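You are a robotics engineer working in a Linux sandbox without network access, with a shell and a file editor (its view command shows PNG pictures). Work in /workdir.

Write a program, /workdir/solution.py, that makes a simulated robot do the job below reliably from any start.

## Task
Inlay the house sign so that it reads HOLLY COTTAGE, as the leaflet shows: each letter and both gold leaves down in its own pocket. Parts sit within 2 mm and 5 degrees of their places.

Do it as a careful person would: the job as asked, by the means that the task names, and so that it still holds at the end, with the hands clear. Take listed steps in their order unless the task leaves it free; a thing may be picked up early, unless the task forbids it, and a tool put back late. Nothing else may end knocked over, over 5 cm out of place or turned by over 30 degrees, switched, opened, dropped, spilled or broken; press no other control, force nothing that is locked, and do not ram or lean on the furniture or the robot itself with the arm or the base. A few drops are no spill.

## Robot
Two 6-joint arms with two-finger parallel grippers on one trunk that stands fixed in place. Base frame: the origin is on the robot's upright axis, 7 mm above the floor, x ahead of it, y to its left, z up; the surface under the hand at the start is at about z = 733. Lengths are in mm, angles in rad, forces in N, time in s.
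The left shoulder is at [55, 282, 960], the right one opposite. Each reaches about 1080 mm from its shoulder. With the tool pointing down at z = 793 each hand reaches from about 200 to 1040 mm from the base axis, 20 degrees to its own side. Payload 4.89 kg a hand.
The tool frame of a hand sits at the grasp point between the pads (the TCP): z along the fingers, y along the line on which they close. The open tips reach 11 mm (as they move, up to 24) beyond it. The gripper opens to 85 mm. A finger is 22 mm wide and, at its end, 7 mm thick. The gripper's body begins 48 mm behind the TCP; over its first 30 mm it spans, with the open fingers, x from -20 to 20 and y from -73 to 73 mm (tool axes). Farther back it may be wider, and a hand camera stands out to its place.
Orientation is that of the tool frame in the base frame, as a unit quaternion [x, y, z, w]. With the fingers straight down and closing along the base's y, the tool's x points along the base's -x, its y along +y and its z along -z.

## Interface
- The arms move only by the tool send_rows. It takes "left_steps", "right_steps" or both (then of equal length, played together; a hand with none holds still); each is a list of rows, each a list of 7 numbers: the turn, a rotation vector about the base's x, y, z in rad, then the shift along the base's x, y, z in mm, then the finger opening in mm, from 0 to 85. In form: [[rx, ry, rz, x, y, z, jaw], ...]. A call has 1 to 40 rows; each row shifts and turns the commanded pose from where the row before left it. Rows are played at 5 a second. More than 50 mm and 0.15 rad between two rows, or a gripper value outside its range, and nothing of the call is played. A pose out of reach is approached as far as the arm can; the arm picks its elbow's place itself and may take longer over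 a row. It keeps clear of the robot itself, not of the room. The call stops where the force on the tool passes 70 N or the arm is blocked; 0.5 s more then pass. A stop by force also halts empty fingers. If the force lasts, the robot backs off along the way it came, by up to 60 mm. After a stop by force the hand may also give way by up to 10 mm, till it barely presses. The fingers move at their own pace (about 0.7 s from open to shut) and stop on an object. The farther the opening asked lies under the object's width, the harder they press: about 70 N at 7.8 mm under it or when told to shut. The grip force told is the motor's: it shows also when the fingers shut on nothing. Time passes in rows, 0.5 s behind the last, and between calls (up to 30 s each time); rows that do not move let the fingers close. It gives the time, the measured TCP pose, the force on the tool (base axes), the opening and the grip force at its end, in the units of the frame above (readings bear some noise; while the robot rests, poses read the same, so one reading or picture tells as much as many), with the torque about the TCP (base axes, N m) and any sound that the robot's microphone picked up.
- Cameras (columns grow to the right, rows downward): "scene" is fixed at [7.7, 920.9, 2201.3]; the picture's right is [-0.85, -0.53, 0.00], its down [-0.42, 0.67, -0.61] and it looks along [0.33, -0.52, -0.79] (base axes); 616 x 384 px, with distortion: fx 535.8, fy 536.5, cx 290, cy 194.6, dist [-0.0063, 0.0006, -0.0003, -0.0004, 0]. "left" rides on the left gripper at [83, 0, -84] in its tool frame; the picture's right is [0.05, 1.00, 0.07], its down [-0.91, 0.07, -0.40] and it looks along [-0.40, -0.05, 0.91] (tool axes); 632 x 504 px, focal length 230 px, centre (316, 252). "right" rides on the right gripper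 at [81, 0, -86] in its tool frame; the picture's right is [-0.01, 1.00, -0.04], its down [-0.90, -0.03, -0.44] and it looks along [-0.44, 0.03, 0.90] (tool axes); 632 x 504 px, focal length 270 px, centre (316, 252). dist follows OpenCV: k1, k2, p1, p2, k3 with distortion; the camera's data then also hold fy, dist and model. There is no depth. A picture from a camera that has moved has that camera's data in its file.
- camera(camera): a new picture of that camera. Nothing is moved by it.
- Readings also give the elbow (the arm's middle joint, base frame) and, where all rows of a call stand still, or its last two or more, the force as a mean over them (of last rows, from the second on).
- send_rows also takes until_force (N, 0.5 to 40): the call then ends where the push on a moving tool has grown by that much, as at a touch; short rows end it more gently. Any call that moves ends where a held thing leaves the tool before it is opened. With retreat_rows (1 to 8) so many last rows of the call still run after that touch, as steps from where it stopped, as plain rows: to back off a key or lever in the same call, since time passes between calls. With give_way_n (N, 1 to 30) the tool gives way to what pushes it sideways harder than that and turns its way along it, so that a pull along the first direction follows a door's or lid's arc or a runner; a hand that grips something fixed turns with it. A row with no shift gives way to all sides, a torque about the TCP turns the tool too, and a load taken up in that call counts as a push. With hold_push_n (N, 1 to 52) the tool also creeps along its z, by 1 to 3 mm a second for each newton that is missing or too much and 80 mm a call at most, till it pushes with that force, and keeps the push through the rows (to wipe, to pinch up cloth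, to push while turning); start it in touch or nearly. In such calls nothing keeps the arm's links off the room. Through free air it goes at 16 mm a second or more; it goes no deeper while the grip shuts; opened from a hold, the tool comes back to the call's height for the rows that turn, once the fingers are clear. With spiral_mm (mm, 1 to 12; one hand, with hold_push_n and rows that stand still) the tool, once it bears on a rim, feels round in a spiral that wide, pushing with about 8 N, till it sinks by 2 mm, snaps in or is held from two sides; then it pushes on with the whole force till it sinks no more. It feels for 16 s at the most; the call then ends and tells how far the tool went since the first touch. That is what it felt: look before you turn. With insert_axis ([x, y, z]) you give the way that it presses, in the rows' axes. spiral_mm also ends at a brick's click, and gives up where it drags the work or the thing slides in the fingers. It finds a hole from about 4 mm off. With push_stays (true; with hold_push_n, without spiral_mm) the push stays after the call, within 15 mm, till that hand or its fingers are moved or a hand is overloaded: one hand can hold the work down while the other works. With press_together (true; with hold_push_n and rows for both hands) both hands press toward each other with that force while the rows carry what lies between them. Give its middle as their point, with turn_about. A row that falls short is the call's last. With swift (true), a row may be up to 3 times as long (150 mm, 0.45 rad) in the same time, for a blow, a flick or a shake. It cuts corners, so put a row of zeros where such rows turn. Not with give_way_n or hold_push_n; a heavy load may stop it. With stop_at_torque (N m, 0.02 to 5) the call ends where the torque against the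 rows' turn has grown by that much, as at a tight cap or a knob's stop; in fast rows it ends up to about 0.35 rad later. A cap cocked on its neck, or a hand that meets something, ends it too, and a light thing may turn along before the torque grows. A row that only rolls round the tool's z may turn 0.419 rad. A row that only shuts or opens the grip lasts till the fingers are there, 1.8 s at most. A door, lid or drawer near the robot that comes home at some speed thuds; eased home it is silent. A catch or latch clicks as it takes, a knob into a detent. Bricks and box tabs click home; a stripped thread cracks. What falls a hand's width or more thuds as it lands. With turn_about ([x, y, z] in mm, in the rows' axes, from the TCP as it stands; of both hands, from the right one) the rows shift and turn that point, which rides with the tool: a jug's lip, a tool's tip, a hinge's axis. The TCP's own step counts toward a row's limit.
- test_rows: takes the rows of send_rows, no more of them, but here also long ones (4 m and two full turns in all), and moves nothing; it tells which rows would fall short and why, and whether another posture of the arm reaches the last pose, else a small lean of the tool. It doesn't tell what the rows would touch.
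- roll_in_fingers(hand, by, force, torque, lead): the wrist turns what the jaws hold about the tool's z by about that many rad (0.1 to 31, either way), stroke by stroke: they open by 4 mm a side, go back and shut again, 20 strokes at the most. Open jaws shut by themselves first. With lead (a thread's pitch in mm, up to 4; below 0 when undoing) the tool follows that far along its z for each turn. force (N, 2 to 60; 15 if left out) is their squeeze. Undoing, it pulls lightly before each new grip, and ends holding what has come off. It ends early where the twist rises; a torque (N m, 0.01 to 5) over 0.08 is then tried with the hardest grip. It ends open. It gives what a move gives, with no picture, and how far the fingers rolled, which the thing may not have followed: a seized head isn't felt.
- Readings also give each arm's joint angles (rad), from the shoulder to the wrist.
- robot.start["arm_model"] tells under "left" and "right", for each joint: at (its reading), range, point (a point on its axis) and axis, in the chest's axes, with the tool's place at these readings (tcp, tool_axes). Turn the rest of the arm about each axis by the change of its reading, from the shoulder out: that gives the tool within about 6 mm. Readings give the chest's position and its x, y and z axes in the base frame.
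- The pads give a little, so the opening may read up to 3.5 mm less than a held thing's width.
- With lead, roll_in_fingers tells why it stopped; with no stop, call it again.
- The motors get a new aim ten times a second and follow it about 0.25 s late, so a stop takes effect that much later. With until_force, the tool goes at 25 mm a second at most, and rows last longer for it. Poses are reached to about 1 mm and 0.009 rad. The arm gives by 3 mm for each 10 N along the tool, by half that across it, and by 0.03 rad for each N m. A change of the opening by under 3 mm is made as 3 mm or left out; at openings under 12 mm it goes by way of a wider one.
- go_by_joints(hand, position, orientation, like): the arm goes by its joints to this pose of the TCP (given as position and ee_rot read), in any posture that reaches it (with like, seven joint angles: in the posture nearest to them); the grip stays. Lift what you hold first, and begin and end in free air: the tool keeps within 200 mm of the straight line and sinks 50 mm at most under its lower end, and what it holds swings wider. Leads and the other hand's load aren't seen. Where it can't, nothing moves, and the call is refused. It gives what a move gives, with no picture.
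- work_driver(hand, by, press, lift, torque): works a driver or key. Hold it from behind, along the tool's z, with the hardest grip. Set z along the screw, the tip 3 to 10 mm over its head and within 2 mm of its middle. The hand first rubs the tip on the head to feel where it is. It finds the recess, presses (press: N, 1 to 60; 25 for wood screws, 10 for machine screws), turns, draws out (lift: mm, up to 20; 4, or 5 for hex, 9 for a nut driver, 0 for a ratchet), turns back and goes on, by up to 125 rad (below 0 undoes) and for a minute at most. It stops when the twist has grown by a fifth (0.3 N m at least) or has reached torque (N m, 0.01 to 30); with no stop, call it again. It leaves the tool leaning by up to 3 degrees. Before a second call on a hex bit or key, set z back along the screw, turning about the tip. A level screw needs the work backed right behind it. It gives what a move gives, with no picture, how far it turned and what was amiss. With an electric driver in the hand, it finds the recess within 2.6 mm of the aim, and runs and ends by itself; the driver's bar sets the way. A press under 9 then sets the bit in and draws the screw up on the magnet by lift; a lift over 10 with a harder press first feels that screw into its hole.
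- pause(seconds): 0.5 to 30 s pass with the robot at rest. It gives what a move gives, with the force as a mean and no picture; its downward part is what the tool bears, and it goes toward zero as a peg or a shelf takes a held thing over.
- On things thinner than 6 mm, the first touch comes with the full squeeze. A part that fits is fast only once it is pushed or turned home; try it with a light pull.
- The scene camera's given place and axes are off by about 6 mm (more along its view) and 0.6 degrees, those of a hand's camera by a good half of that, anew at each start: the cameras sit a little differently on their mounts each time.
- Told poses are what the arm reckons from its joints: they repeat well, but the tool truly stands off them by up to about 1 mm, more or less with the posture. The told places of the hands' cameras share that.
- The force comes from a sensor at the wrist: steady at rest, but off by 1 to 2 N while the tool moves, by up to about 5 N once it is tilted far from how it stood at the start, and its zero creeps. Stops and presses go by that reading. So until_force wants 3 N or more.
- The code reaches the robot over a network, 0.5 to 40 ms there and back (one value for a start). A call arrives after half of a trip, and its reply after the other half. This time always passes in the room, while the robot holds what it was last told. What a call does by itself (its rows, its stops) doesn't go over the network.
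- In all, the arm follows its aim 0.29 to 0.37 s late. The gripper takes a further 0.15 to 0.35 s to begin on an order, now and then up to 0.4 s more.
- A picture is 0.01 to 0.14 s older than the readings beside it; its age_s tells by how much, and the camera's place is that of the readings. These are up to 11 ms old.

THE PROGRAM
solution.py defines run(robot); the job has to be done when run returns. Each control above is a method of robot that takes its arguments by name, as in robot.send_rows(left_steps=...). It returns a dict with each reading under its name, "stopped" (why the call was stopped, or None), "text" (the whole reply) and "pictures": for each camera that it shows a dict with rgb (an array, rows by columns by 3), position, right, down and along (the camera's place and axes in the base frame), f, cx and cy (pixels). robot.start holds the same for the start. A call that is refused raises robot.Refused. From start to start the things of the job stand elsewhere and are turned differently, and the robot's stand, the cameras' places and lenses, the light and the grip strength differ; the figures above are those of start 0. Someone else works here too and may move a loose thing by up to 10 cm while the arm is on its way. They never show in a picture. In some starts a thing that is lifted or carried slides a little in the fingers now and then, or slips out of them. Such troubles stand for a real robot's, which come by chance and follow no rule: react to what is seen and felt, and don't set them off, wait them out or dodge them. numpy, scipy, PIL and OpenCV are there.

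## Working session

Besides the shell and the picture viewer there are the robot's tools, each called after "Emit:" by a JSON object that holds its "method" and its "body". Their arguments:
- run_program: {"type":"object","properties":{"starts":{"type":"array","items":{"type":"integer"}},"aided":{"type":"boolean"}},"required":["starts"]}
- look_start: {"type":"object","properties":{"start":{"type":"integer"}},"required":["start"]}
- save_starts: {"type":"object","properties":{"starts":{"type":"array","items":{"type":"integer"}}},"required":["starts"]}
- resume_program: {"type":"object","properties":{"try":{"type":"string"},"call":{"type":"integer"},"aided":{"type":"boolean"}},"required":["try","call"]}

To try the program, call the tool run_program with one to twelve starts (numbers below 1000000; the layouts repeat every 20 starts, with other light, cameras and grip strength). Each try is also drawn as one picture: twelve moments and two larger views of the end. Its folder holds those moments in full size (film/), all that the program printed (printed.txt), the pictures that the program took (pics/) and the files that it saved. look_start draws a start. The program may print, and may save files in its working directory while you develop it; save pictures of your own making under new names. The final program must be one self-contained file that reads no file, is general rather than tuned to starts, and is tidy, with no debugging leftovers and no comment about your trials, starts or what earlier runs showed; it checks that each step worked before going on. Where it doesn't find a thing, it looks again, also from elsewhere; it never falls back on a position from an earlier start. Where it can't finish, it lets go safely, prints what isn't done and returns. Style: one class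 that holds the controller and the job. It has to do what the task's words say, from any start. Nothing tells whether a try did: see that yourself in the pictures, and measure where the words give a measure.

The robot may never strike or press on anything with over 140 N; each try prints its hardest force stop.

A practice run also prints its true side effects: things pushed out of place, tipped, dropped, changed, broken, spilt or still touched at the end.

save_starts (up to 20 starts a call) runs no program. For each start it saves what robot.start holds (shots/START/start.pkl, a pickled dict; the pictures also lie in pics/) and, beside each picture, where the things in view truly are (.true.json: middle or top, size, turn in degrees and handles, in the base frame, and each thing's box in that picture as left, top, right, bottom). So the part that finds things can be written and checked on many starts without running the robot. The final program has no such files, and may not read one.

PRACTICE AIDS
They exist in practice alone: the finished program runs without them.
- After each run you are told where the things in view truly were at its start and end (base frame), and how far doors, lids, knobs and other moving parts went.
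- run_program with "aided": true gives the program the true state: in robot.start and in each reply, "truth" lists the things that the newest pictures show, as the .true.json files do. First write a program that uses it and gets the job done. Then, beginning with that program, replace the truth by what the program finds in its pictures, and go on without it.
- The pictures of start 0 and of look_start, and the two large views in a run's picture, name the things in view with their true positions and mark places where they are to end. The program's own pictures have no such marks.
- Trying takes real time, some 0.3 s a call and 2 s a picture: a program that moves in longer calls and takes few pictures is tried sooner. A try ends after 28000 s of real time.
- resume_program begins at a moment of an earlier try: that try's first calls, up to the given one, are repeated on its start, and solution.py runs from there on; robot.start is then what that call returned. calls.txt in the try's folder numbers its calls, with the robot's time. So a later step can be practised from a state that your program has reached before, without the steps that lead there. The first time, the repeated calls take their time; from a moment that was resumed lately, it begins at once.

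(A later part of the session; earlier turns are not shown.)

View /workdir/out/a.png

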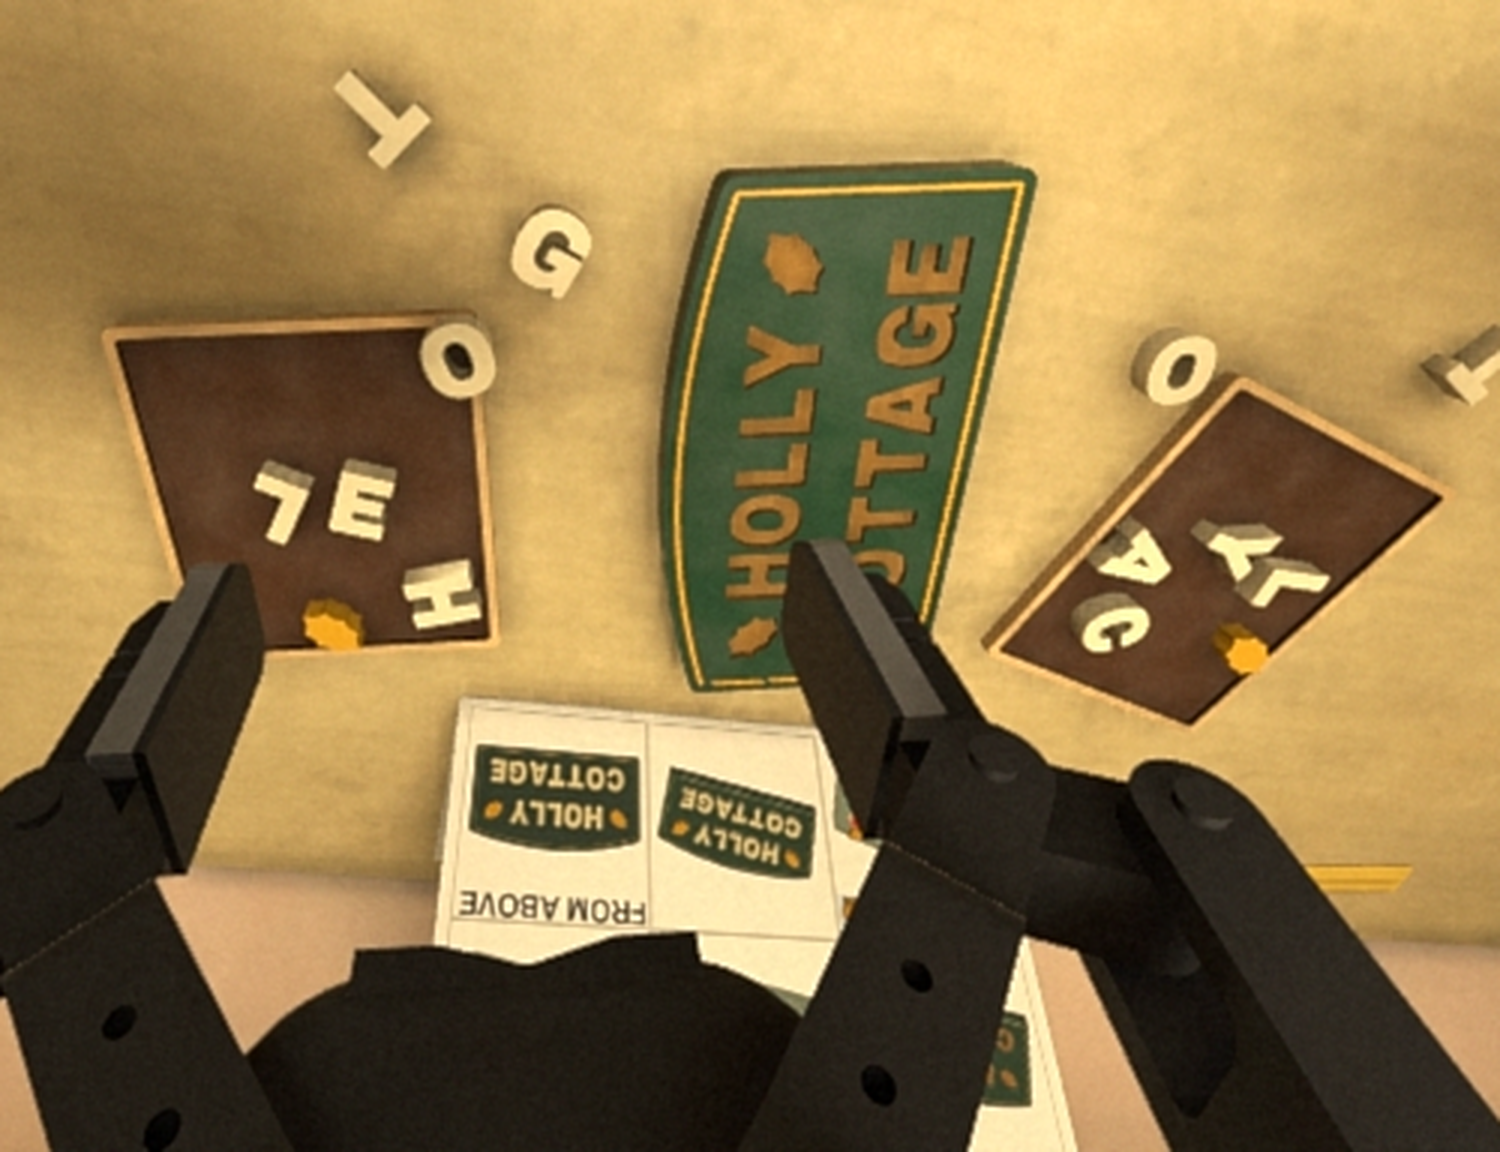

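```bash
cd /workdir && grep -E "plaque|boar" out/list.txt; echo; awk '/inlay/' out/list.txt | python3 -c "
import sys,re
for l in sys.stdin:
    m=re.findall(r'\] (-?[\d.]+) (-?[\d.]+) \[',l)
    if float(m[0][1])!=0: print(l.rstrip())
"; grep -c inlay out/list.txt; grep -v -E "inlay|plaque|boar|---" out/list.txt; grep -e --- out/list.txt | grep -o "('right.*"
python3 -c "
from PIL import Image
for k in range(2):
    im=Image.new('RGB',(616*3,384*4))
    for i in range(10):
        im.paste(Image.open(f'shots/{k*10+i}/pics/000_scene.png'),(616*(i%3),384*(i//3)))
    im.save(f'out/m{k}.png')
"
```

```text
   house sign plaque  [702.0, -16.0, 745.0] [360.0, 191.0, 24.0] -179.0 0 [733.0, 757.0]
   first letter board [808.0, 281.0, 739.0] [209.0, 246.0, 12.0] -117.0 0 [733.0, 745.0]
   house sign plaque  [701.0, -45.0, 743.0] [321.0, 170.0, 21.0] -1.0 0 [732.0, 753.0]
   second letter boar [695.0, -355.0, 738.0] [205.0, 246.0, 11.0] -81.0 0 [732.0, 743.0]
   house sign plaque  [634.0, 45.0, 744.0] [360.0, 190.0, 24.0] -18.0 0 [733.0, 756.0]
   first letter board [716.0, 300.0, 738.0] [217.0, 233.0, 12.0] -104.0 0 [733.0, 744.0]
   house sign plaque  [785.0, -30.0, 748.0] [320.0, 169.0, 21.0] -89.0 0 [737.0, 758.0]
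   first letter board [714.0, 292.0, 743.0] [222.0, 228.0, 11.0] -66.0 0 [737.0, 749.0]
   house sign plaque  [693.0, 13.0, 741.0] [313.0, 166.0, 21.0] -103.0 0 [730.0, 751.0]
   second letter boar [646.0, -315.0, 737.0] [225.0, 246.0, 13.0] -87.0 0 [730.0, 743.0]
   house sign plaque  [727.0, 235.0, 760.0] [325.0, 172.0, 21.0] -74.0 0 [750.0, 771.0]
   first letter board [616.0, 529.0, 755.0] [224.0, 246.0, 11.0] -84.0 0 [750.0, 761.0]
   house sign plaque  [722.0, -177.0, 756.0] [318.0, 169.0, 21.0] -178.0 0 [746.0, 767.0]
   second letter boar [705.0, -454.0, 752.0] [225.0, 238.0, 13.0] -84.0 0 [746.0, 758.0]
   house sign plaque  [711.0, -19.0, 759.0] [311.0, 165.0, 20.0] -98.0 0 [748.0, 769.0]
   second letter boar [683.0, -321.0, 754.0] [225.0, 246.0, 12.0] -99.0 0 [748.0, 760.0]
   house sign plaque  [752.0, -108.0, 752.0] [331.0, 175.0, 22.0] -177.0 0 [741.0, 763.0]
   first letter board [741.0, 302.0, 747.0] [224.0, 222.0, 11.0] -73.0 0 [741.0, 752.0]
   house sign plaque  [632.0, -109.0, 746.0] [353.0, 187.0, 23.0] 95.0 0 [734.0, 757.0]
   second letter boar [703.0, -434.0, 740.0] [220.0, 227.0, 13.0] -88.0 0 [734.0, 747.0]
   house sign plaque  [609.0, -82.0, 756.0] [340.0, 180.0, 22.0] 5.0 0 [745.0, 767.0]
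   second letter boar [626.0, -419.0, 751.0] [225.0, 223.0, 12.0] -96.0 0 [745.0, 757.0]
   house sign plaque  [534.0, -49.0, 749.0] [347.0, 184.0, 23.0] 169.0 0 [738.0, 761.0]
   second letter boar [648.0, -338.0, 744.0] [225.0, 246.0, 13.0] -78.0 0 [738.0, 751.0]
   house sign plaque  [695.0, 15.0, 744.0] [334.0, 177.0, 22.0] 11.0 0 [733.0, 755.0]
   second letter boar [758.0, -233.0, 739.0] [225.0, 245.0, 11.0] -94.0 0 [733.0, 745.0]
   house sign plaque  [802.0, 69.0, 746.0] [351.0, 186.0, 23.0] 86.0 0 [734.0, 757.0]
   first letter board [822.0, 371.0, 741.0] [201.0, 245.0, 12.0] -90.0 0 [734.0, 747.0]
   house sign plaque  [743.0, -214.0, 753.0] [348.0, 184.0, 23.0] -107.0 0 [742.0, 765.0]
   second letter boar [623.0, -513.0, 748.0] [225.0, 242.0, 12.0] -108.0 0 [742.0, 754.0]
   house sign plaque  [654.0, -203.0, 752.0] [317.0, 168.0, 21.0] -19.0 0 [742.0, 762.0]
   second letter boar [640.0, -536.0, 748.0] [201.0, 238.0, 13.0] -108.0 0 [742.0, 754.0]
   house sign plaque  [700.0, 58.0, 744.0] [348.0, 184.0, 23.0] -149.0 0 [733.0, 755.0]
   first letter board [689.0, 337.0, 738.0] [221.0, 220.0, 12.0] -73.0 0 [733.0, 744.0]
   house sign plaque  [773.0, -28.0, 753.0] [345.0, 182.0, 23.0] -75.0 0 [742.0, 764.0]
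   first letter board [651.0, 294.0, 747.0] [225.0, 224.0, 11.0] -93.0 0 [742.0, 753.0]
   house sign plaque  [692.0, -21.0, 748.0] [342.0, 181.0, 22.0] -152.0 0 [737.0, 759.0]
   second letter boar [785.0, -325.0, 743.0] [221.0, 244.0, 12.0] -85.0 0 [737.0, 749.0]
   house sign plaque  [733.0, 126.0, 762.0] [364.0, 193.0, 24.0] 179.0 0 [750.0, 773.0]
   first letter board [721.0, 455.0, 755.0] [207.0, 246.0, 12.0] -80.0 0 [750.0, 761.0]

   letter e inlay     [702.0, -270.0, 748.0] [28.0, 38.0, 14.0] 1.0 10 [738.0, 759.0]
   holly leaf inlay   [925.0, 456.0, 752.0] [44.0, 27.0, 16.0] -110.0 13 [739.0, 766.0]
   holly leaf inlay   [762.0, 422.0, 750.0] [44.0, 26.0, 16.0] -180.0 12 [737.0, 763.0]
   letter t inlay     [561.0, 301.0, 757.0] [33.0, 41.0, 15.0] 157.0 12 [745.0, 770.0]
   letter l inlay     [730.0, 538.0, 767.0] [30.0, 43.0, 16.0] 160.0 8 [755.0, 779.0]
   letter a inlay     [878.0, -59.0, 768.0] [40.0, 43.0, 16.0] 73.0 9 [755.0, 780.0]
280
('right', 269.9, (504, 632, 3), None), ('left', 230.0, (504, 632, 3), None)]
('right', 273.0, (504, 632, 3), None), ('left', 266.6, (504, 632, 3), None)]
('right', 233.7, (504, 632, 3), None), ('left', 278.1, (504, 632, 3), None)]
('right', 263.5, (504, 632, 3), None), ('left', 281.0, (504, 632, 3), None)]
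('right', 238.4, (504, 632, 3), None), ('left', 246.4, (504, 632, 3), None)]
('right', 277.4, (504, 632, 3), None), ('left', 263.7, (504, 632, 3), None)]
('right', 275.8, (504, 632, 3), None), ('left', 230.0, (504, 632, 3), None)]
('right', 279.7, (504, 632, 3), None), ('left', 238.5, (504, 632, 3), None)]
('right', 247.0, (504, 632, 3), None), ('left', 247.1, (504, 632, 3), None)]
('right', 241.3, (504, 632, 3), None), ('left', 262.2, (504, 632, 3), None)]
('right', 230.4, (504, 632, 3), None), ('left', 245.3, (504, 632, 3), None)]
('right', 236.7, (504, 632, 3), None), ('left', 241.2, (504, 632, 3), None)]
('right', 274.0, (504, 632, 3), None), ('left', 272.1, (504, 632, 3), None)]
('right', 257.1, (504, 632, 3), None), ('left', 252.0, (504, 632, 3), None)]
('right', 240.2, (504, 632, 3), None), ('left', 269.6, (504, 632, 3), None)]
('right', 273.9, (504, 632, 3), None), ('left', 238.6, (504, 632, 3), None)]
('right', 280.1, (504, 632, 3), None), ('left', 232.5, (504, 632, 3), None)]
('right', 249.4, (504, 632, 3), None), ('left', 224.9, (504, 632, 3), None)]
('right', 239.7, (504, 632, 3), None), ('left', 225.2, (504, 632, 3), None)]
('right', 282.9, (504, 632, 3), None), ('left', 252.1, (504, 632, 3), None)]
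```

View /workdir/out/m0.png

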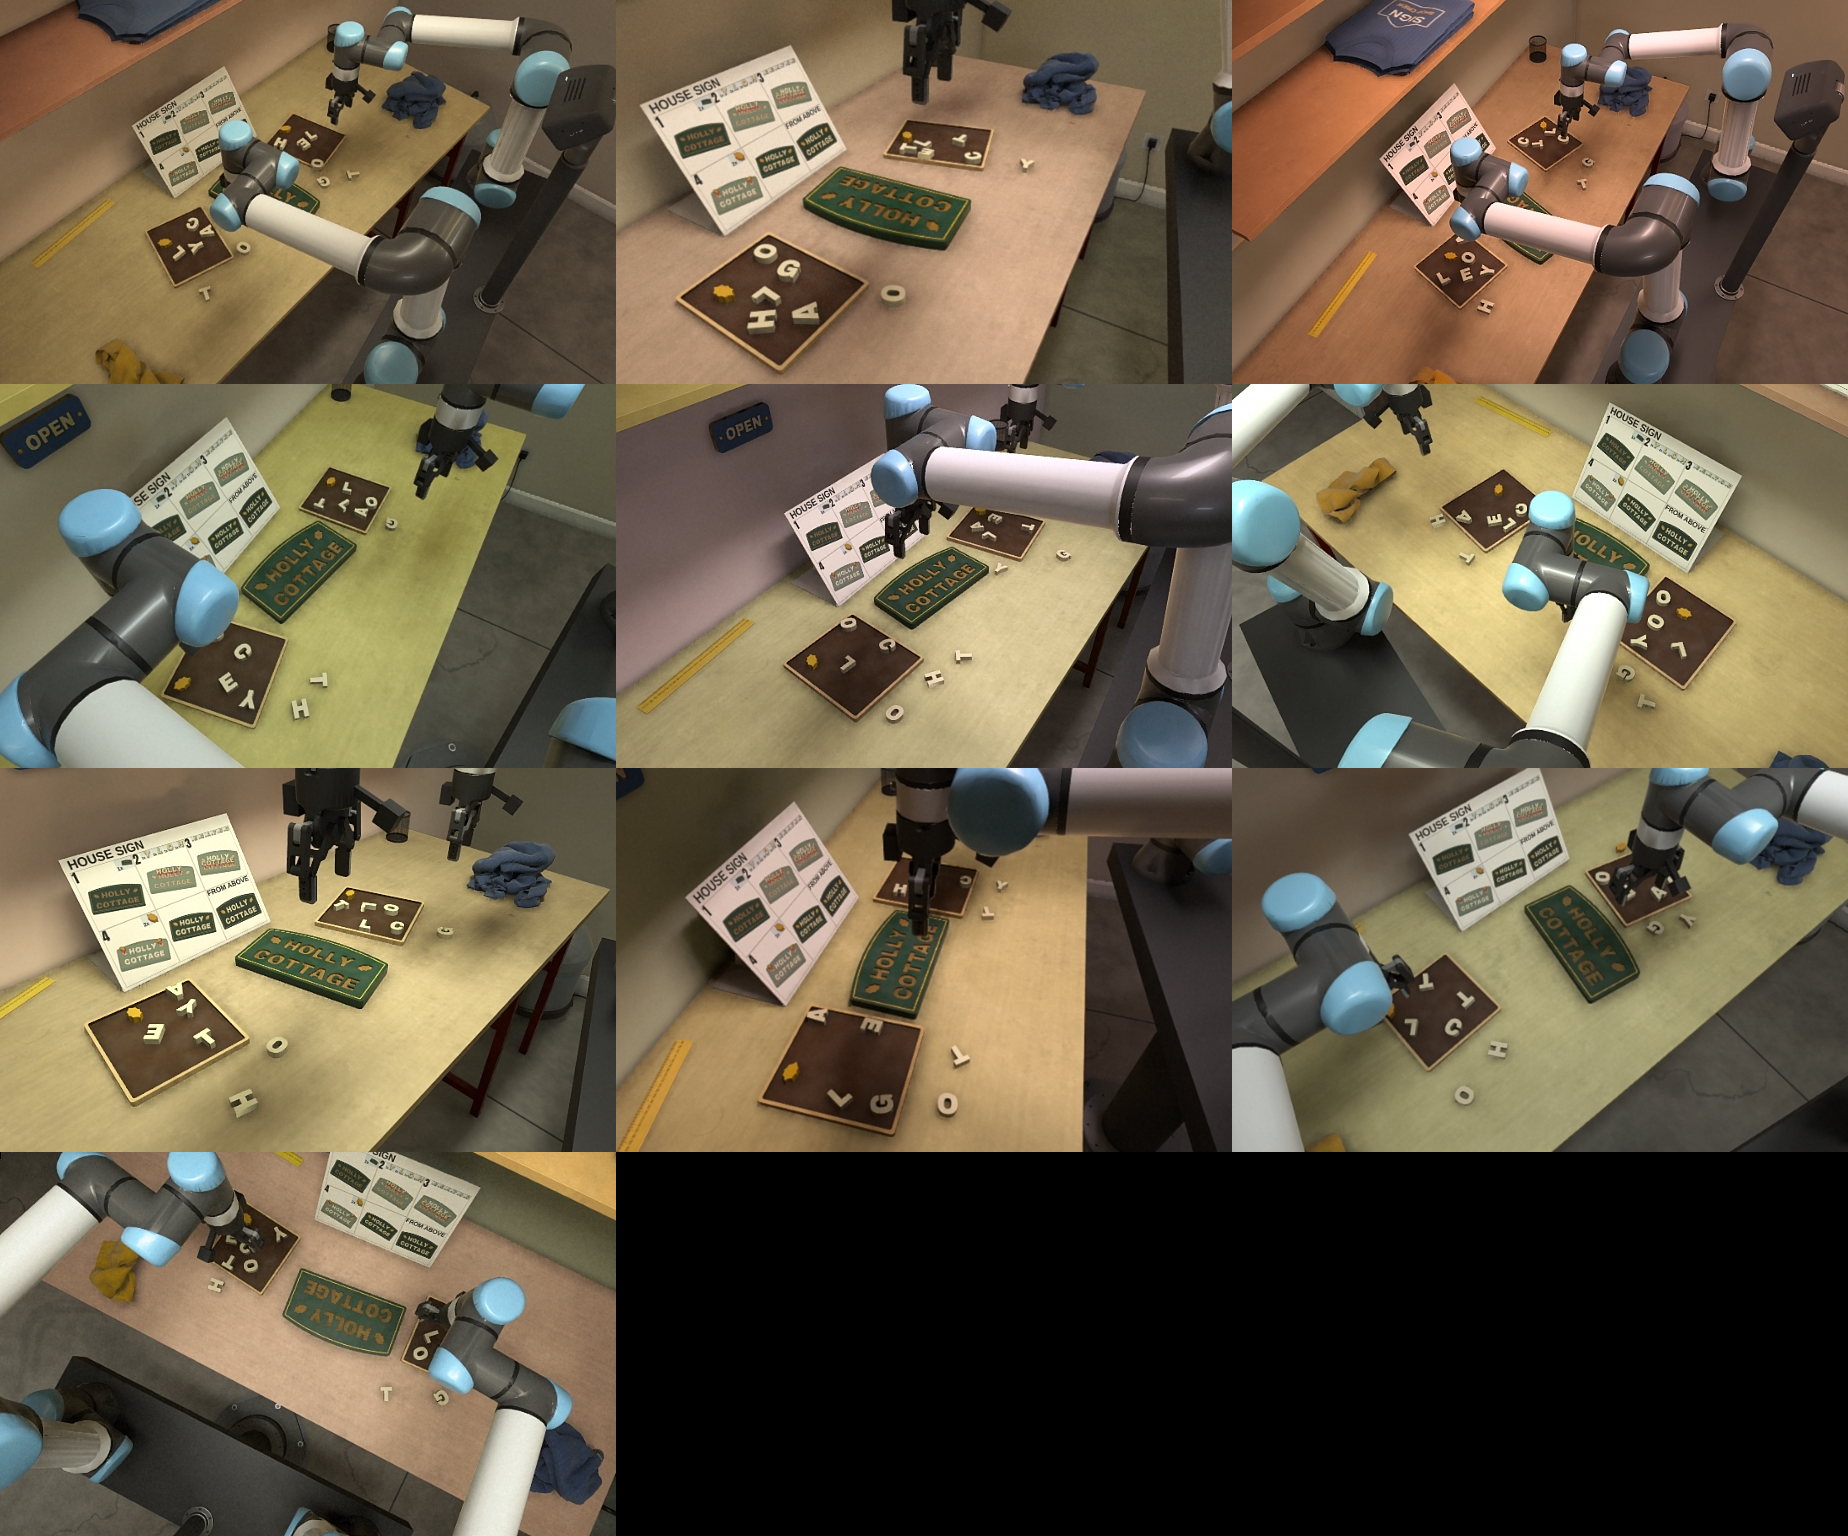

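View /workdir/out/m1.png

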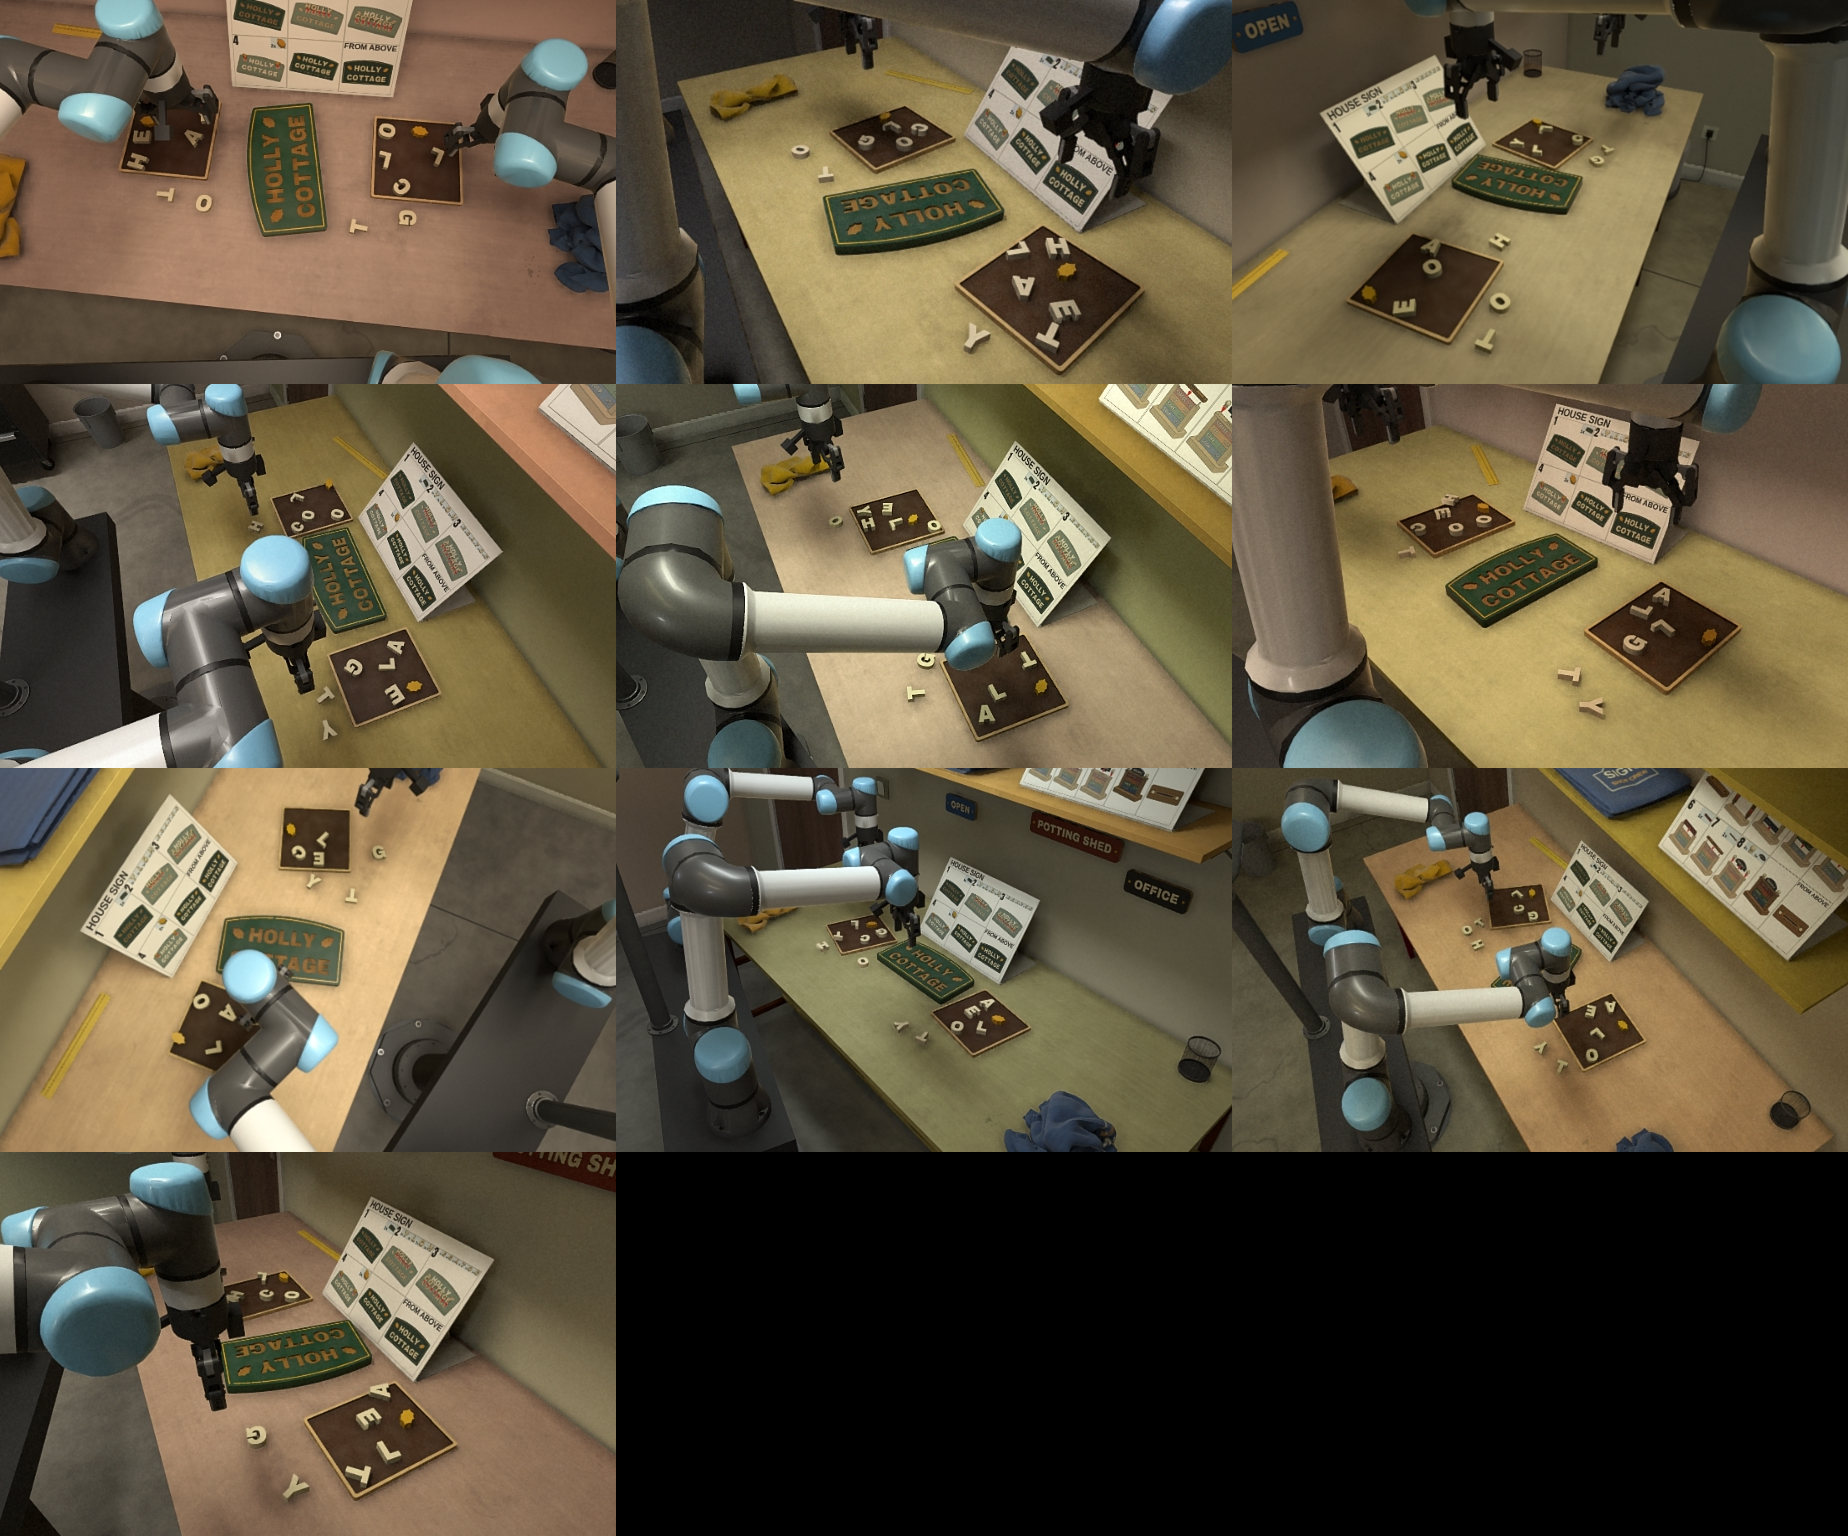

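```bash
cd /workdir && pip list 2>/dev/null | head -40; free -g; cat > dev/explore_base.py <<'E'
import numpy as np, pickle, time
from scipy.spatial.transform import Rotation as Rot
DOWN=Rot.from_quat([0,1,0,0])
def ori(yaw,pitch=0.0):
    return Rot.from_rotvec([0,0,yaw])*Rot.from_rotvec([0,pitch,0])*DOWN
class X:
    def __init__(s,robot):
        s.r=robot; s.last=robot.start; s.log=[]; s.yaw={'left':0.,'right':0.}; s.pitch={'left':0.,'right':0.}; s.jaw={'left':85,'right':85}
    def move(s,h,p,yaw=None,pitch=None,jaw=None,step=45,**kw):
        p0=np.array(s.last[h+'_position']); R0=Rot.from_quat(s.last[h+'_ee_rot'])
        y0,q0=s.yaw[h],s.pitch[h]
        yaw=y0 if yaw is None else yaw; pitch=q0 if pitch is None else pitch
        jaw=s.jaw[h] if jaw is None else jaw
        p=np.array(p,float)
        n=int(max(1,np.ceil(np.linalg.norm(p-p0)/step),np.ceil(np.hypot(yaw-y0,pitch-q0)/0.13)))
        rows=[];Rp=R0
        for i in range(1,n+1):
            R=ori(y0+(yaw-y0)*i/n,q0+(pitch-q0)*i/n)
            rows.append([*map(float,(R*Rp.inv()).as_rotvec()),*map(float,(p-p0)/n),float(jaw)]);Rp=R
        for k in range(0,n,40):
            s.last=s.r.send_rows(**{h+'_steps':rows[k:k+40]},**kw)
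        s.yaw[h]=yaw;s.pitch[h]=pitch;s.jaw[h]=jaw
        print('move',h,p,round(yaw,2),'err',np.round(np.array(s.last[h+'_position'])-p,2),np.round((Rot.from_quat(s.last[h+'_ee_rot'])*ori(yaw,pitch).inv()).as_rotvec(),4),s.last['stopped'],s.last['time_s'],s.last[h+'_joint angles'])
        return s.last
    def shot(s,h,tag):
        t=time.time()
        r=s.r.camera(camera=h)
        s.log.append((tag,h,r)); 
        if h+'_position' in r: s.last=r; print('  shot',tag,r[h+'_position'],r['time_s'],round(time.time()-t,2))
        return r
    def save(s):
        pickle.dump((s.r.start,s.log),open('log.pkl','wb'))
E
cat dev/explore_base.py > solution.py; cat >> solution.py <<'E'
def run(robot):
    x=X(robot)
    T=robot.start['truth']
    print(T if not isinstance(T,list) else T[0])
    T=T['things'] if isinstance(T,dict) else T
    pl=[t for t in T if 'plaque' in t['name']][0]
    c=np.array(pl['centre']); c[2]=pl['foot_top_z'][1]
    r=x.move('left',[400,500,1050])
    print(r['text'], r.keys(), r['pictures'].keys())
    h='right'
    def look(pt,d,yaw,pitch,tag):
        R=ori(yaw,pitch)
        cam=R.apply([81,0,-86]); 
        dirv=R.apply([-0.26,0,0.966])
        x.move(h,np.array(pt)-dirv*d-cam,yaw,pitch)
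        return x.shot(h,tag)
    r=look(c,300,0,0.26,'pl')
    print(r['text'],r.keys(),{k:v for k,v in r['pictures'][h].items() if k!='rgb'})
    look(c,230,1.57,0.26,'pl')
    look(c,230,-1.57,0.26,'pl')
    for dx in (-110,-40,40,110):
        look(c+[dx,0,0],170,-1.57,0.26,'pl')
    for dx in (110,40,-40,-110):
        look(c+[dx,0,0],170,0,0.26,'pl')
    for dx in (-110,-40,40,110):
        look(c+[dx,0,0],170,1.57,0.26,'pl')
    x.move(h,c+[0,0,60],0,0);x.shot(h,'pl')
    x.move(h,c+[0,0,60],-1.57,0,40);x.shot(h,'pl')
    x.move(h,c+[0,0,60],3.0,0,40);x.shot(h,'pl')
    x.move(h,c+[0,0,200],0,0,85)
    x.move(h,[800,-60,1000],0,-1.0);x.shot(h,'leaflet')
    x.move(h,c+[0,0,200],0,0,85)
    for t in T:
        if 'inlay' in t['name'] and t['centre'][1]<0:
            p=np.array(t['centre']);p[2]=t['foot_top_z'][1]
            look(p,140,0,0.26,t['name'])
            x.move(h,p+[0,0,40],0,0);x.shot(h,t['name'])
    x.move(h,[400,-500,1050],0,0)
    h='left'
    for yaw in (0,1.57,-1.57):
        look(c,200,yaw,0.26,'pl')
    x.move(h,c+[0,0,60],0,0);x.shot(h,'pl')
    for t in T:
        if 'inlay' in t['name'] and t['centre'][1]>0:
            p=np.array(t['centre']);p[2]=t['foot_top_z'][1]
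            look(p,140,0,0.26,t['name'])
            x.move(h,p+[0,0,40],0,0);x.shot(h,t['name'])
    x.save()
E
```

```text
               total        used        free      shared  buff/cache   available
Mem:               3           0           3           0           0           3
Swap:              0           0           0
```

Emit:
{"method": "run_program", "body": {"starts": [0], "aided": true}}

```text
start 0: the program crashed; ended at 21 s after 18 calls; force stops 0; side effects: none; picture: runs/002_start0/film.png
truly, at the start (base frame, mm): house sign plaque middle [702.0, -16.0, 745.0], turned -179.0 degrees; letter h inlay middle [793.0, -253.0, 747.0], turned -170.0 degrees; letter o inlay middle [620.0, -231.0, 753.0], turned -72.0 degrees; letter l inlay middle [814.0, 330.0, 747.0], turned -12.0 degrees; letter l inlay middle [717.0, -350.0, 747.0], turned -118.0 degrees; letter y inlay middle [777.0, 278.0, 747.0], turned -26.0 degrees; letter c inlay middle [842.0, 214.0, 747.0], turned 18.0 degrees; letter o inlay middle [645.0, 200.0, 741.0], turned -89.0 degrees; letter t inlay middle [648.0, 396.0, 741.0], turned -127.0 degrees; letter t inlay middle [489.0, -264.0, 741.0], turned -47.0 degrees; letter a inlay middle [785.0, 215.0, 747.0], turned -34.0 degrees; letter g inlay middle [561.0, -178.0, 741.0], turned 59.0 degrees; letter e inlay middle [717.0, -297.0, 747.0], turned 72.0 degrees; holly leaf inlay middle [873.0, 321.0, 747.0], turned -138.0 degrees; holly leaf inlay middle [817.0, -328.0, 747.0], turned 48.0 degrees; first letter board middle [808.0, 281.0, 739.0], turned -117.0 degrees
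truly, at the end (base frame, mm): house sign plaque middle [702.0, -16.0, 745.0], turned -179.0 degrees; letter h inlay middle [793.0, -253.0, 747.0], turned -170.0 degrees; letter o inlay middle [620.0, -231.0, 753.0], turned -72.0 degrees; letter l inlay middle [814.0, 330.0, 747.0], turned -12.0 degrees; letter l inlay middle [717.0, -350.0, 747.0], turned -118.0 degrees; letter y inlay middle [777.0, 278.0, 747.0], turned -26.0 degrees; letter c inlay middle [842.0, 214.0, 747.0], turned 18.0 degrees; letter o inlay middle [645.0, 200.0, 741.0], turned -89.0 degrees; letter t inlay middle [648.0, 396.0, 741.0], turned -127.0 degrees; letter t inlay middle [489.0, -264.0, 741.0], turned -47.0 degrees; letter a inlay middle [785.0, 215.0, 747.0], turned -34.0 degrees; letter g inlay middle [561.0, -178.0, 741.0], turned 59.0 degrees; letter e inlay middle [717.0, -297.0, 747.0], turned 72.0 degrees; holly leaf inlay middle [873.0, 321.0, 747.0], turned -138.0 degrees; holly leaf inlay middle [817.0, -328.0, 747.0], turned 48.0 degrees; house sign leaflet middle [1026.0, -64.0, 863.0], turned -100.0 degrees
 [757.29218641 -16.         953.17903589] 0 err [ 0.01 -0.4  -0.68] [-0.0015  0.0006  0.0042] None 4.5 [0.333, 1.018, 0.0, 0.483, 1.255, 1.491, 0.319]
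taken dict_keys(['stopped', 'text', 'taken', 'truth', 'pictures']) {'position': array([ 701.7,  -16. , 1056. ]), 'right': array([0.0167, 0.9992, 0.0345]), 'down': array([ 0.9805, -0.0232,  0.195 ]), 'along': array([ 0.1957,  0.0305, -0.9802]), 'f': 269.9, 'cx': 316.0, 'cy': 252.0, 'age_s': 0.035}
move right [702.0441935   39.4966795  883.15287952] 1.57 err [-1.54  0.1   0.35] [-0.0024  0.0038 -0.0026] None 7.7 [0.52, 0.911, 0.0, 0.888, 1.663, 1.796, -1.031]
move right [702.0441935  -71.4966795  883.15287952] -1.57 err [1.76 0.9  0.45] [-0.0048  0.0065 -0.0071] None 13.4 [0.229, 0.632, 0.0, 1.445, 2.133, 1.321, 1.813]
move right [592.04433309 -71.67197431 823.13045978] -1.57 err [-0.64  0.17  0.67] [-0.0004 -0.0046  0.0015] None 14.7 [0.271, 0.522, 0.0, 1.838, 2.435, 1.321, 1.847]
move right [662.04433309 -71.67197431 823.13045978] -1.57 err [-0.24 -0.33 -0.53] [0.001  0.0024 0.0024] None 15.7 [0.241, 0.637, 0.0, 1.63, 2.328, 1.318, 1.815]
move right [742.04433309 -71.67197431 823.13045978] -1.57 err [0.76 0.57 0.67] [0.001  0.0021 0.0052] None 16.8 [0.215, 0.778, 0.0, 1.36, 2.19, 1.316, 1.789]
move right [812.04433309 -71.67197431 823.13045978] -1.57 err [-0.84  0.07 -0.43] [-0.0004  0.0018 -0.0034] None 17.9 [0.197, 0.92, 0.0, 1.089, 2.058, 1.316, 1.778]
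move right [867.67199196 -16.         823.13045978] 0 err [-17.77 -17.5   -1.13] [ 0.0116 -0.0021 -0.4719] None 20.5 [0.253, 1.386, 0.0, 0.093, 1.288, 1.391, 0.707]
Traceback (most recent call last):
  File "solution.py", line 56, in run
    look(c+[dx,0,0],170,0,0.26,'pl')
    ~~~~^^^^^^^^^^^^^^^^^^^^^^^^^^^^
  File "solution.py", line 47, in look
    x.move(h,np.array(pt)-dirv*d-cam,yaw,pitch)
    ~~~~~~^^^^^^^^^^^^^^^^^^^^^^^^^^^^^^^^^^^^^
  File "solution.py", line 21, in move
    s.last=s.r.send_rows(**{h+'_steps':rows[k:k+40]},**kw)
           ~~~~~~~~~~~~~^^^^^^^^^^^^^^^^^^^^^^^^^^^^^^^^^^
Refused: row 1 steps farther than a row can; nothing moved
```

```bash
cd /workdir && ls runs/002_start0 runs/002_start0/pics; head -c 2500 runs/002_start0/printed.txt; echo; head -8 runs/002_start0/calls.txt | cut -c1-200
```

```text
runs/002_start0:
calls.txt
film
film.png
pics
printed.txt
solution.py

runs/002_start0/pics:
000_left.json
000_left.png
000_right.json
000_right.png
000_scene.json
000_scene.png
003_right.json
003_right.png
006_right.json
006_right.png
009_right.json
009_right.png
011_right.json
011_right.png
013_right.json
013_right.png
015_right.json
015_right.png
017_right.json
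017_right.png
020_right.json
020_right.png
{'name': 'house sign plaque', 'centre': [702.0, -16.0, 745.0], 'size': [360.0, 191.0, 24.0], 'yaw': -179.0, 'tilt': 0, 'foot_top_z': [733.0, 757.0]}
move left [ 400.  500. 1050.] 0.0 err [-1.   0.1  0.5] [-0.004 -0.002  0.   ] None 2.1 [-0.63, -0.401, 0.0, 2.122, 1.721, 1.567, -0.63]
time_s: 2.1
left_position: [399.0, 500.1, 1050.5]
left_ee_rot: [0.0, 1.0, -0.002, 0.001]
left_ft_force: [-0.2, -0.5, 0.3]
left_torque: [0.07, -0.03, 0.01]
left_width: 85.3
left_grasp_force: 0.1
left_joint angles: [-0.63, -0.401, 0.0, 2.122, 1.721, 1.567, -0.63]
left_elbow: [-70.0, 316.0, 1351.0]
right_position: [524.9, -193.6, 1083.2]
right_ee_rot: [-0.001, 1.0, 0.0, 0.0]
right_ft_force: [0.1, 0.2, -0.2]
right_torque: [-0.03, 0.02, 0.0]
right_width: 85.3
right_grasp_force: 0.0
right_joint angles: [0.19, 0.03, 0.0, 1.695, 1.723, 1.571, 0.19]
right_elbow: [70.9, -410.9, 1385.0]
left joints allow a turn about the tool's z of: [2.443, -3.665]
chest position: [0.1, 0.1, 960.0]
chest axes: [[1.0, 0.0001, 0.0], [-0.0001, 1.0, 0.0], [0.0, 0.0, 1.0]] dict_keys(['stopped', 'text', 'time_s', 'left_position', 'left_ee_rot', 'left_ft_force', 'left_torque', 'left_width', 'left_grasp_force', 'left_joint angles', 'left_elbow', 'right_position', 'right_ee_rot', 'right_ft_force', 'right_torque', 'right_width', 'right_grasp_force', 'right_joint angles', 'right_elbow', "left joints allow a turn about the tool's z of", 'chest position', 'chest axes', 'truth', 'pictures']) dict_keys([])
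move right [757.29218641 -16.         953.17903589] 0 err [ 0.01 -0.4  -0.68] [-0.0015  0.0006  0.0042] None 4.5 [0.333, 1.018, 0.0, 0.483, 1.255, 1.491, 0.319]
taken dict_keys(['stopped', 'text', 'taken', 'truth', 'pictures']) {'position': array([ 701.7,  -16. , 1056. ]), 'right': array([0.0167, 0.9992, 0.0345]), 'down': array([ 0.9805, -0.0232,  0.195 ]), 'along': array([ 0.1957,  0.0305, -0.9802]), 'f': 269.9, 'cx': 316.0, 'cy': 252.0, 'age_s': 0.035}
move right [702.0441935   39.4966795  883.15287952] 1.57 err [-1.54  0.1   0.35] [-0.0024  0.0038 -0.0026] None 7.7 [0.52, 0.911, 0.0, 0.888, 1.663, 1.796, -1.031]
move right [702.0441935  -71.4966795  883.15287952] -1.57 err [1.76 0.9  0.45] [-0.0048  0.0065 -0.0071] None 13.4 [0.229, 0.632, 0.0, 1.445, 2.133, 1.321, 1.813]
move right [592.04433309 -71.67197431 823.13045978] -1.57 err [-0.64  0.17  0.67] [-0.0004 -0.0046  0.0015] None 14.7 [0.271, 0.522, 0.0, 1.838, 2.435, 1.321, 1.847]
move right [662.04433309 -71.67197431 823.13045978] -1.57 err [-0.24 -0.33 -0.5
1 2.1 s send_rows
2 4.5 s send_rows
3 4.5 s camera
4 7.7 s send_rows
5 7.7 s camera
6 13.4 s send_rows
7 13.4 s camera
8 14.7 s send_rows
```

```bash
cd /workdir && python3 -c "
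from PIL import Image
im=Image.new('RGB',(1264,1008))
for i,n in enumerate(['003','009','011','015']):
    im.paste(Image.open(f'runs/002_start0/pics/{n}_right.png'),(632*(i%2),504*(i//2)))
im.save('out/a.png')
"
```

```text
(no output)
```

View /workdir/out/a.png

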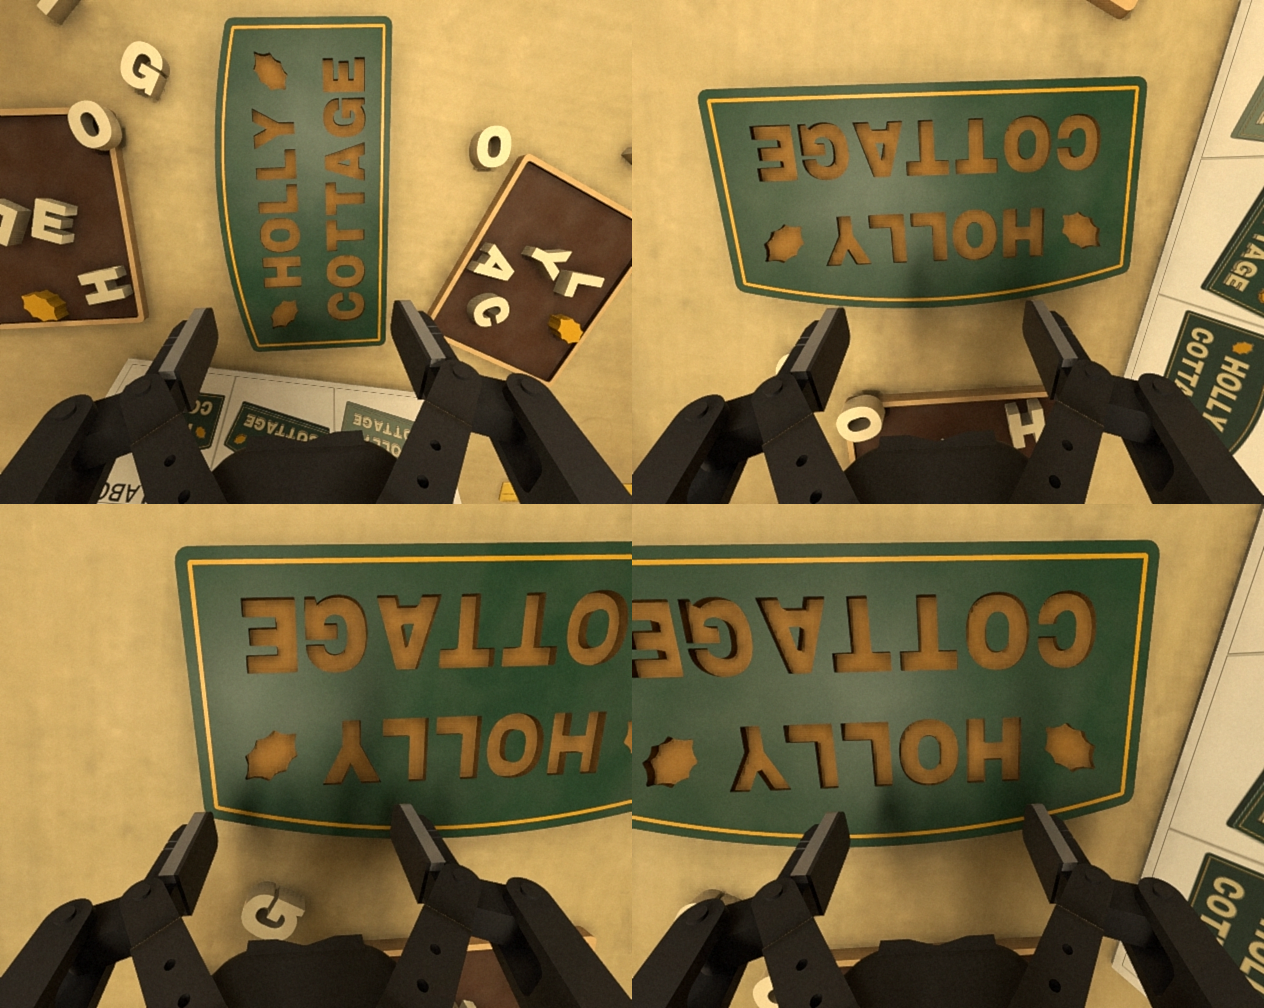

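```bash
cd /workdir && cat dev/explore_base.py > solution.py; cat >> solution.py <<'E'
def run(robot):
    x=X(robot)
    try: go(robot,x)
    finally: x.save()
def go(robot,x):
    T=robot.start['truth']
    pl=[t for t in T if 'plaque' in t['name']][0]
    c=np.array(pl['centre']); c[2]=pl['foot_top_z'][1]
    r=x.move('left',[400,500,1050])
    h='right'
    def look(pt,d,yaw,pitch,tag):
        R=ori(yaw,pitch)
        cam=R.apply([81,0,-86]); 
        dirv=R.apply([-0.26,0,0.966])
        x.move(h,np.array(pt)-dirv*d-cam,yaw,pitch)
        return x.shot(h,tag)
    def rel(rows,**kw):
        p0=np.array(x.last[h+'_position']);R0=Rot.from_quat(x.last[h+'_ee_rot'])
        x.last=robot.send_rows(**{h+'_steps':rows},**kw)
        print('REL',np.round(np.sum(rows,0)[:6],4).tolist(),len(rows),'got',np.round(np.array(x.last[h+'_position'])-p0,2),np.round((Rot.from_quat(x.last[h+'_ee_rot'])*R0.inv()).as_rotvec(),4))
    x.move(h,c+[0,0,100],0,0)
    Z=[0,0,0,0,0,0,85]
    rel([Z]);rel([Z]*3)
    for d in (0.3,0.3,-0.3,-0.3,1,1,-1,-1,3,-3,10,-10):
        rel([[0,0,0,d,0,0,85]])
    for d in (0.3,0.3,-0.3,-0.3,1,-1):
        rel([[0,0,0,0,d,0,85],Z,Z])
    for d in (-3,-3,-3,-3,12):
        rel([[0,0,0,0,0,d,85]])
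    for d in (0.005,0.005,-0.005,0.02,-0.02):
        rel([[0,0,d,0,0,0,85]])
    rel([[0,0,0,0,0,-1,85]]*10,until_force=5)
    rel([[0,0,0,0,0,-1,85]]*10,until_force=5)
    rel([Z]);rel([Z])
    look(c,280,0,0.26,'pl')
    look(c,230,1.57,0.26,'pl')
    look(c,230,-1.57,0.26,'pl')
    for dx in (-110,-40,40,110):
      for dy in (-30,35):
        look(c+[dx,dy,0],130,-1.57,0.26,'pl')
    for dx in (40,-40,-110):
        look(c+[dx,0,0],140,0,0.26,'pl')
    for dx in (-110,-40,40,110):
      for dy in (-30,35):
        look(c+[dx,dy,0],130,1.57,0.26,'pl')
    x.move(h,c+[0,0,60],0,0);x.shot(h,'pl')
    x.move(h,c+[0,0,60],-1.57,0,40);x.shot(h,'pl')
    x.move(h,c+[0,0,60],3.0,0,40);x.shot(h,'pl')
    x.move(h,c+[0,0,200],0,0,85)
    x.move(h,[880,-40,930],0,-0.7);x.shot(h,'leaflet')
    x.move(h,c+[0,0,200],0,0,85)
    def parts(sgn):
      for t in T:
        if 'inlay' in t['name'] and t['centre'][1]*sgn>0:
            p=np.array(t['centre']);p[2]=t['foot_top_z'][1]
            look(p,115,0,0.26,t['name'])
            x.move(h,p+[0,0,40],0,0);x.shot(h,t['name'])
            look(p,115,-1.2*sgn,0.26,t['name'])
    parts(-1)
    x.move(h,[400,-500,1050],0,0)
    h='left'
    for yaw in (0,1.57,-1.57):
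        look(c,200,yaw,0.26,'pl')
    x.move(h,c+[0,0,60],0,0);x.shot(h,'pl')
    parts(1)
E
```

```text
(no output)
```

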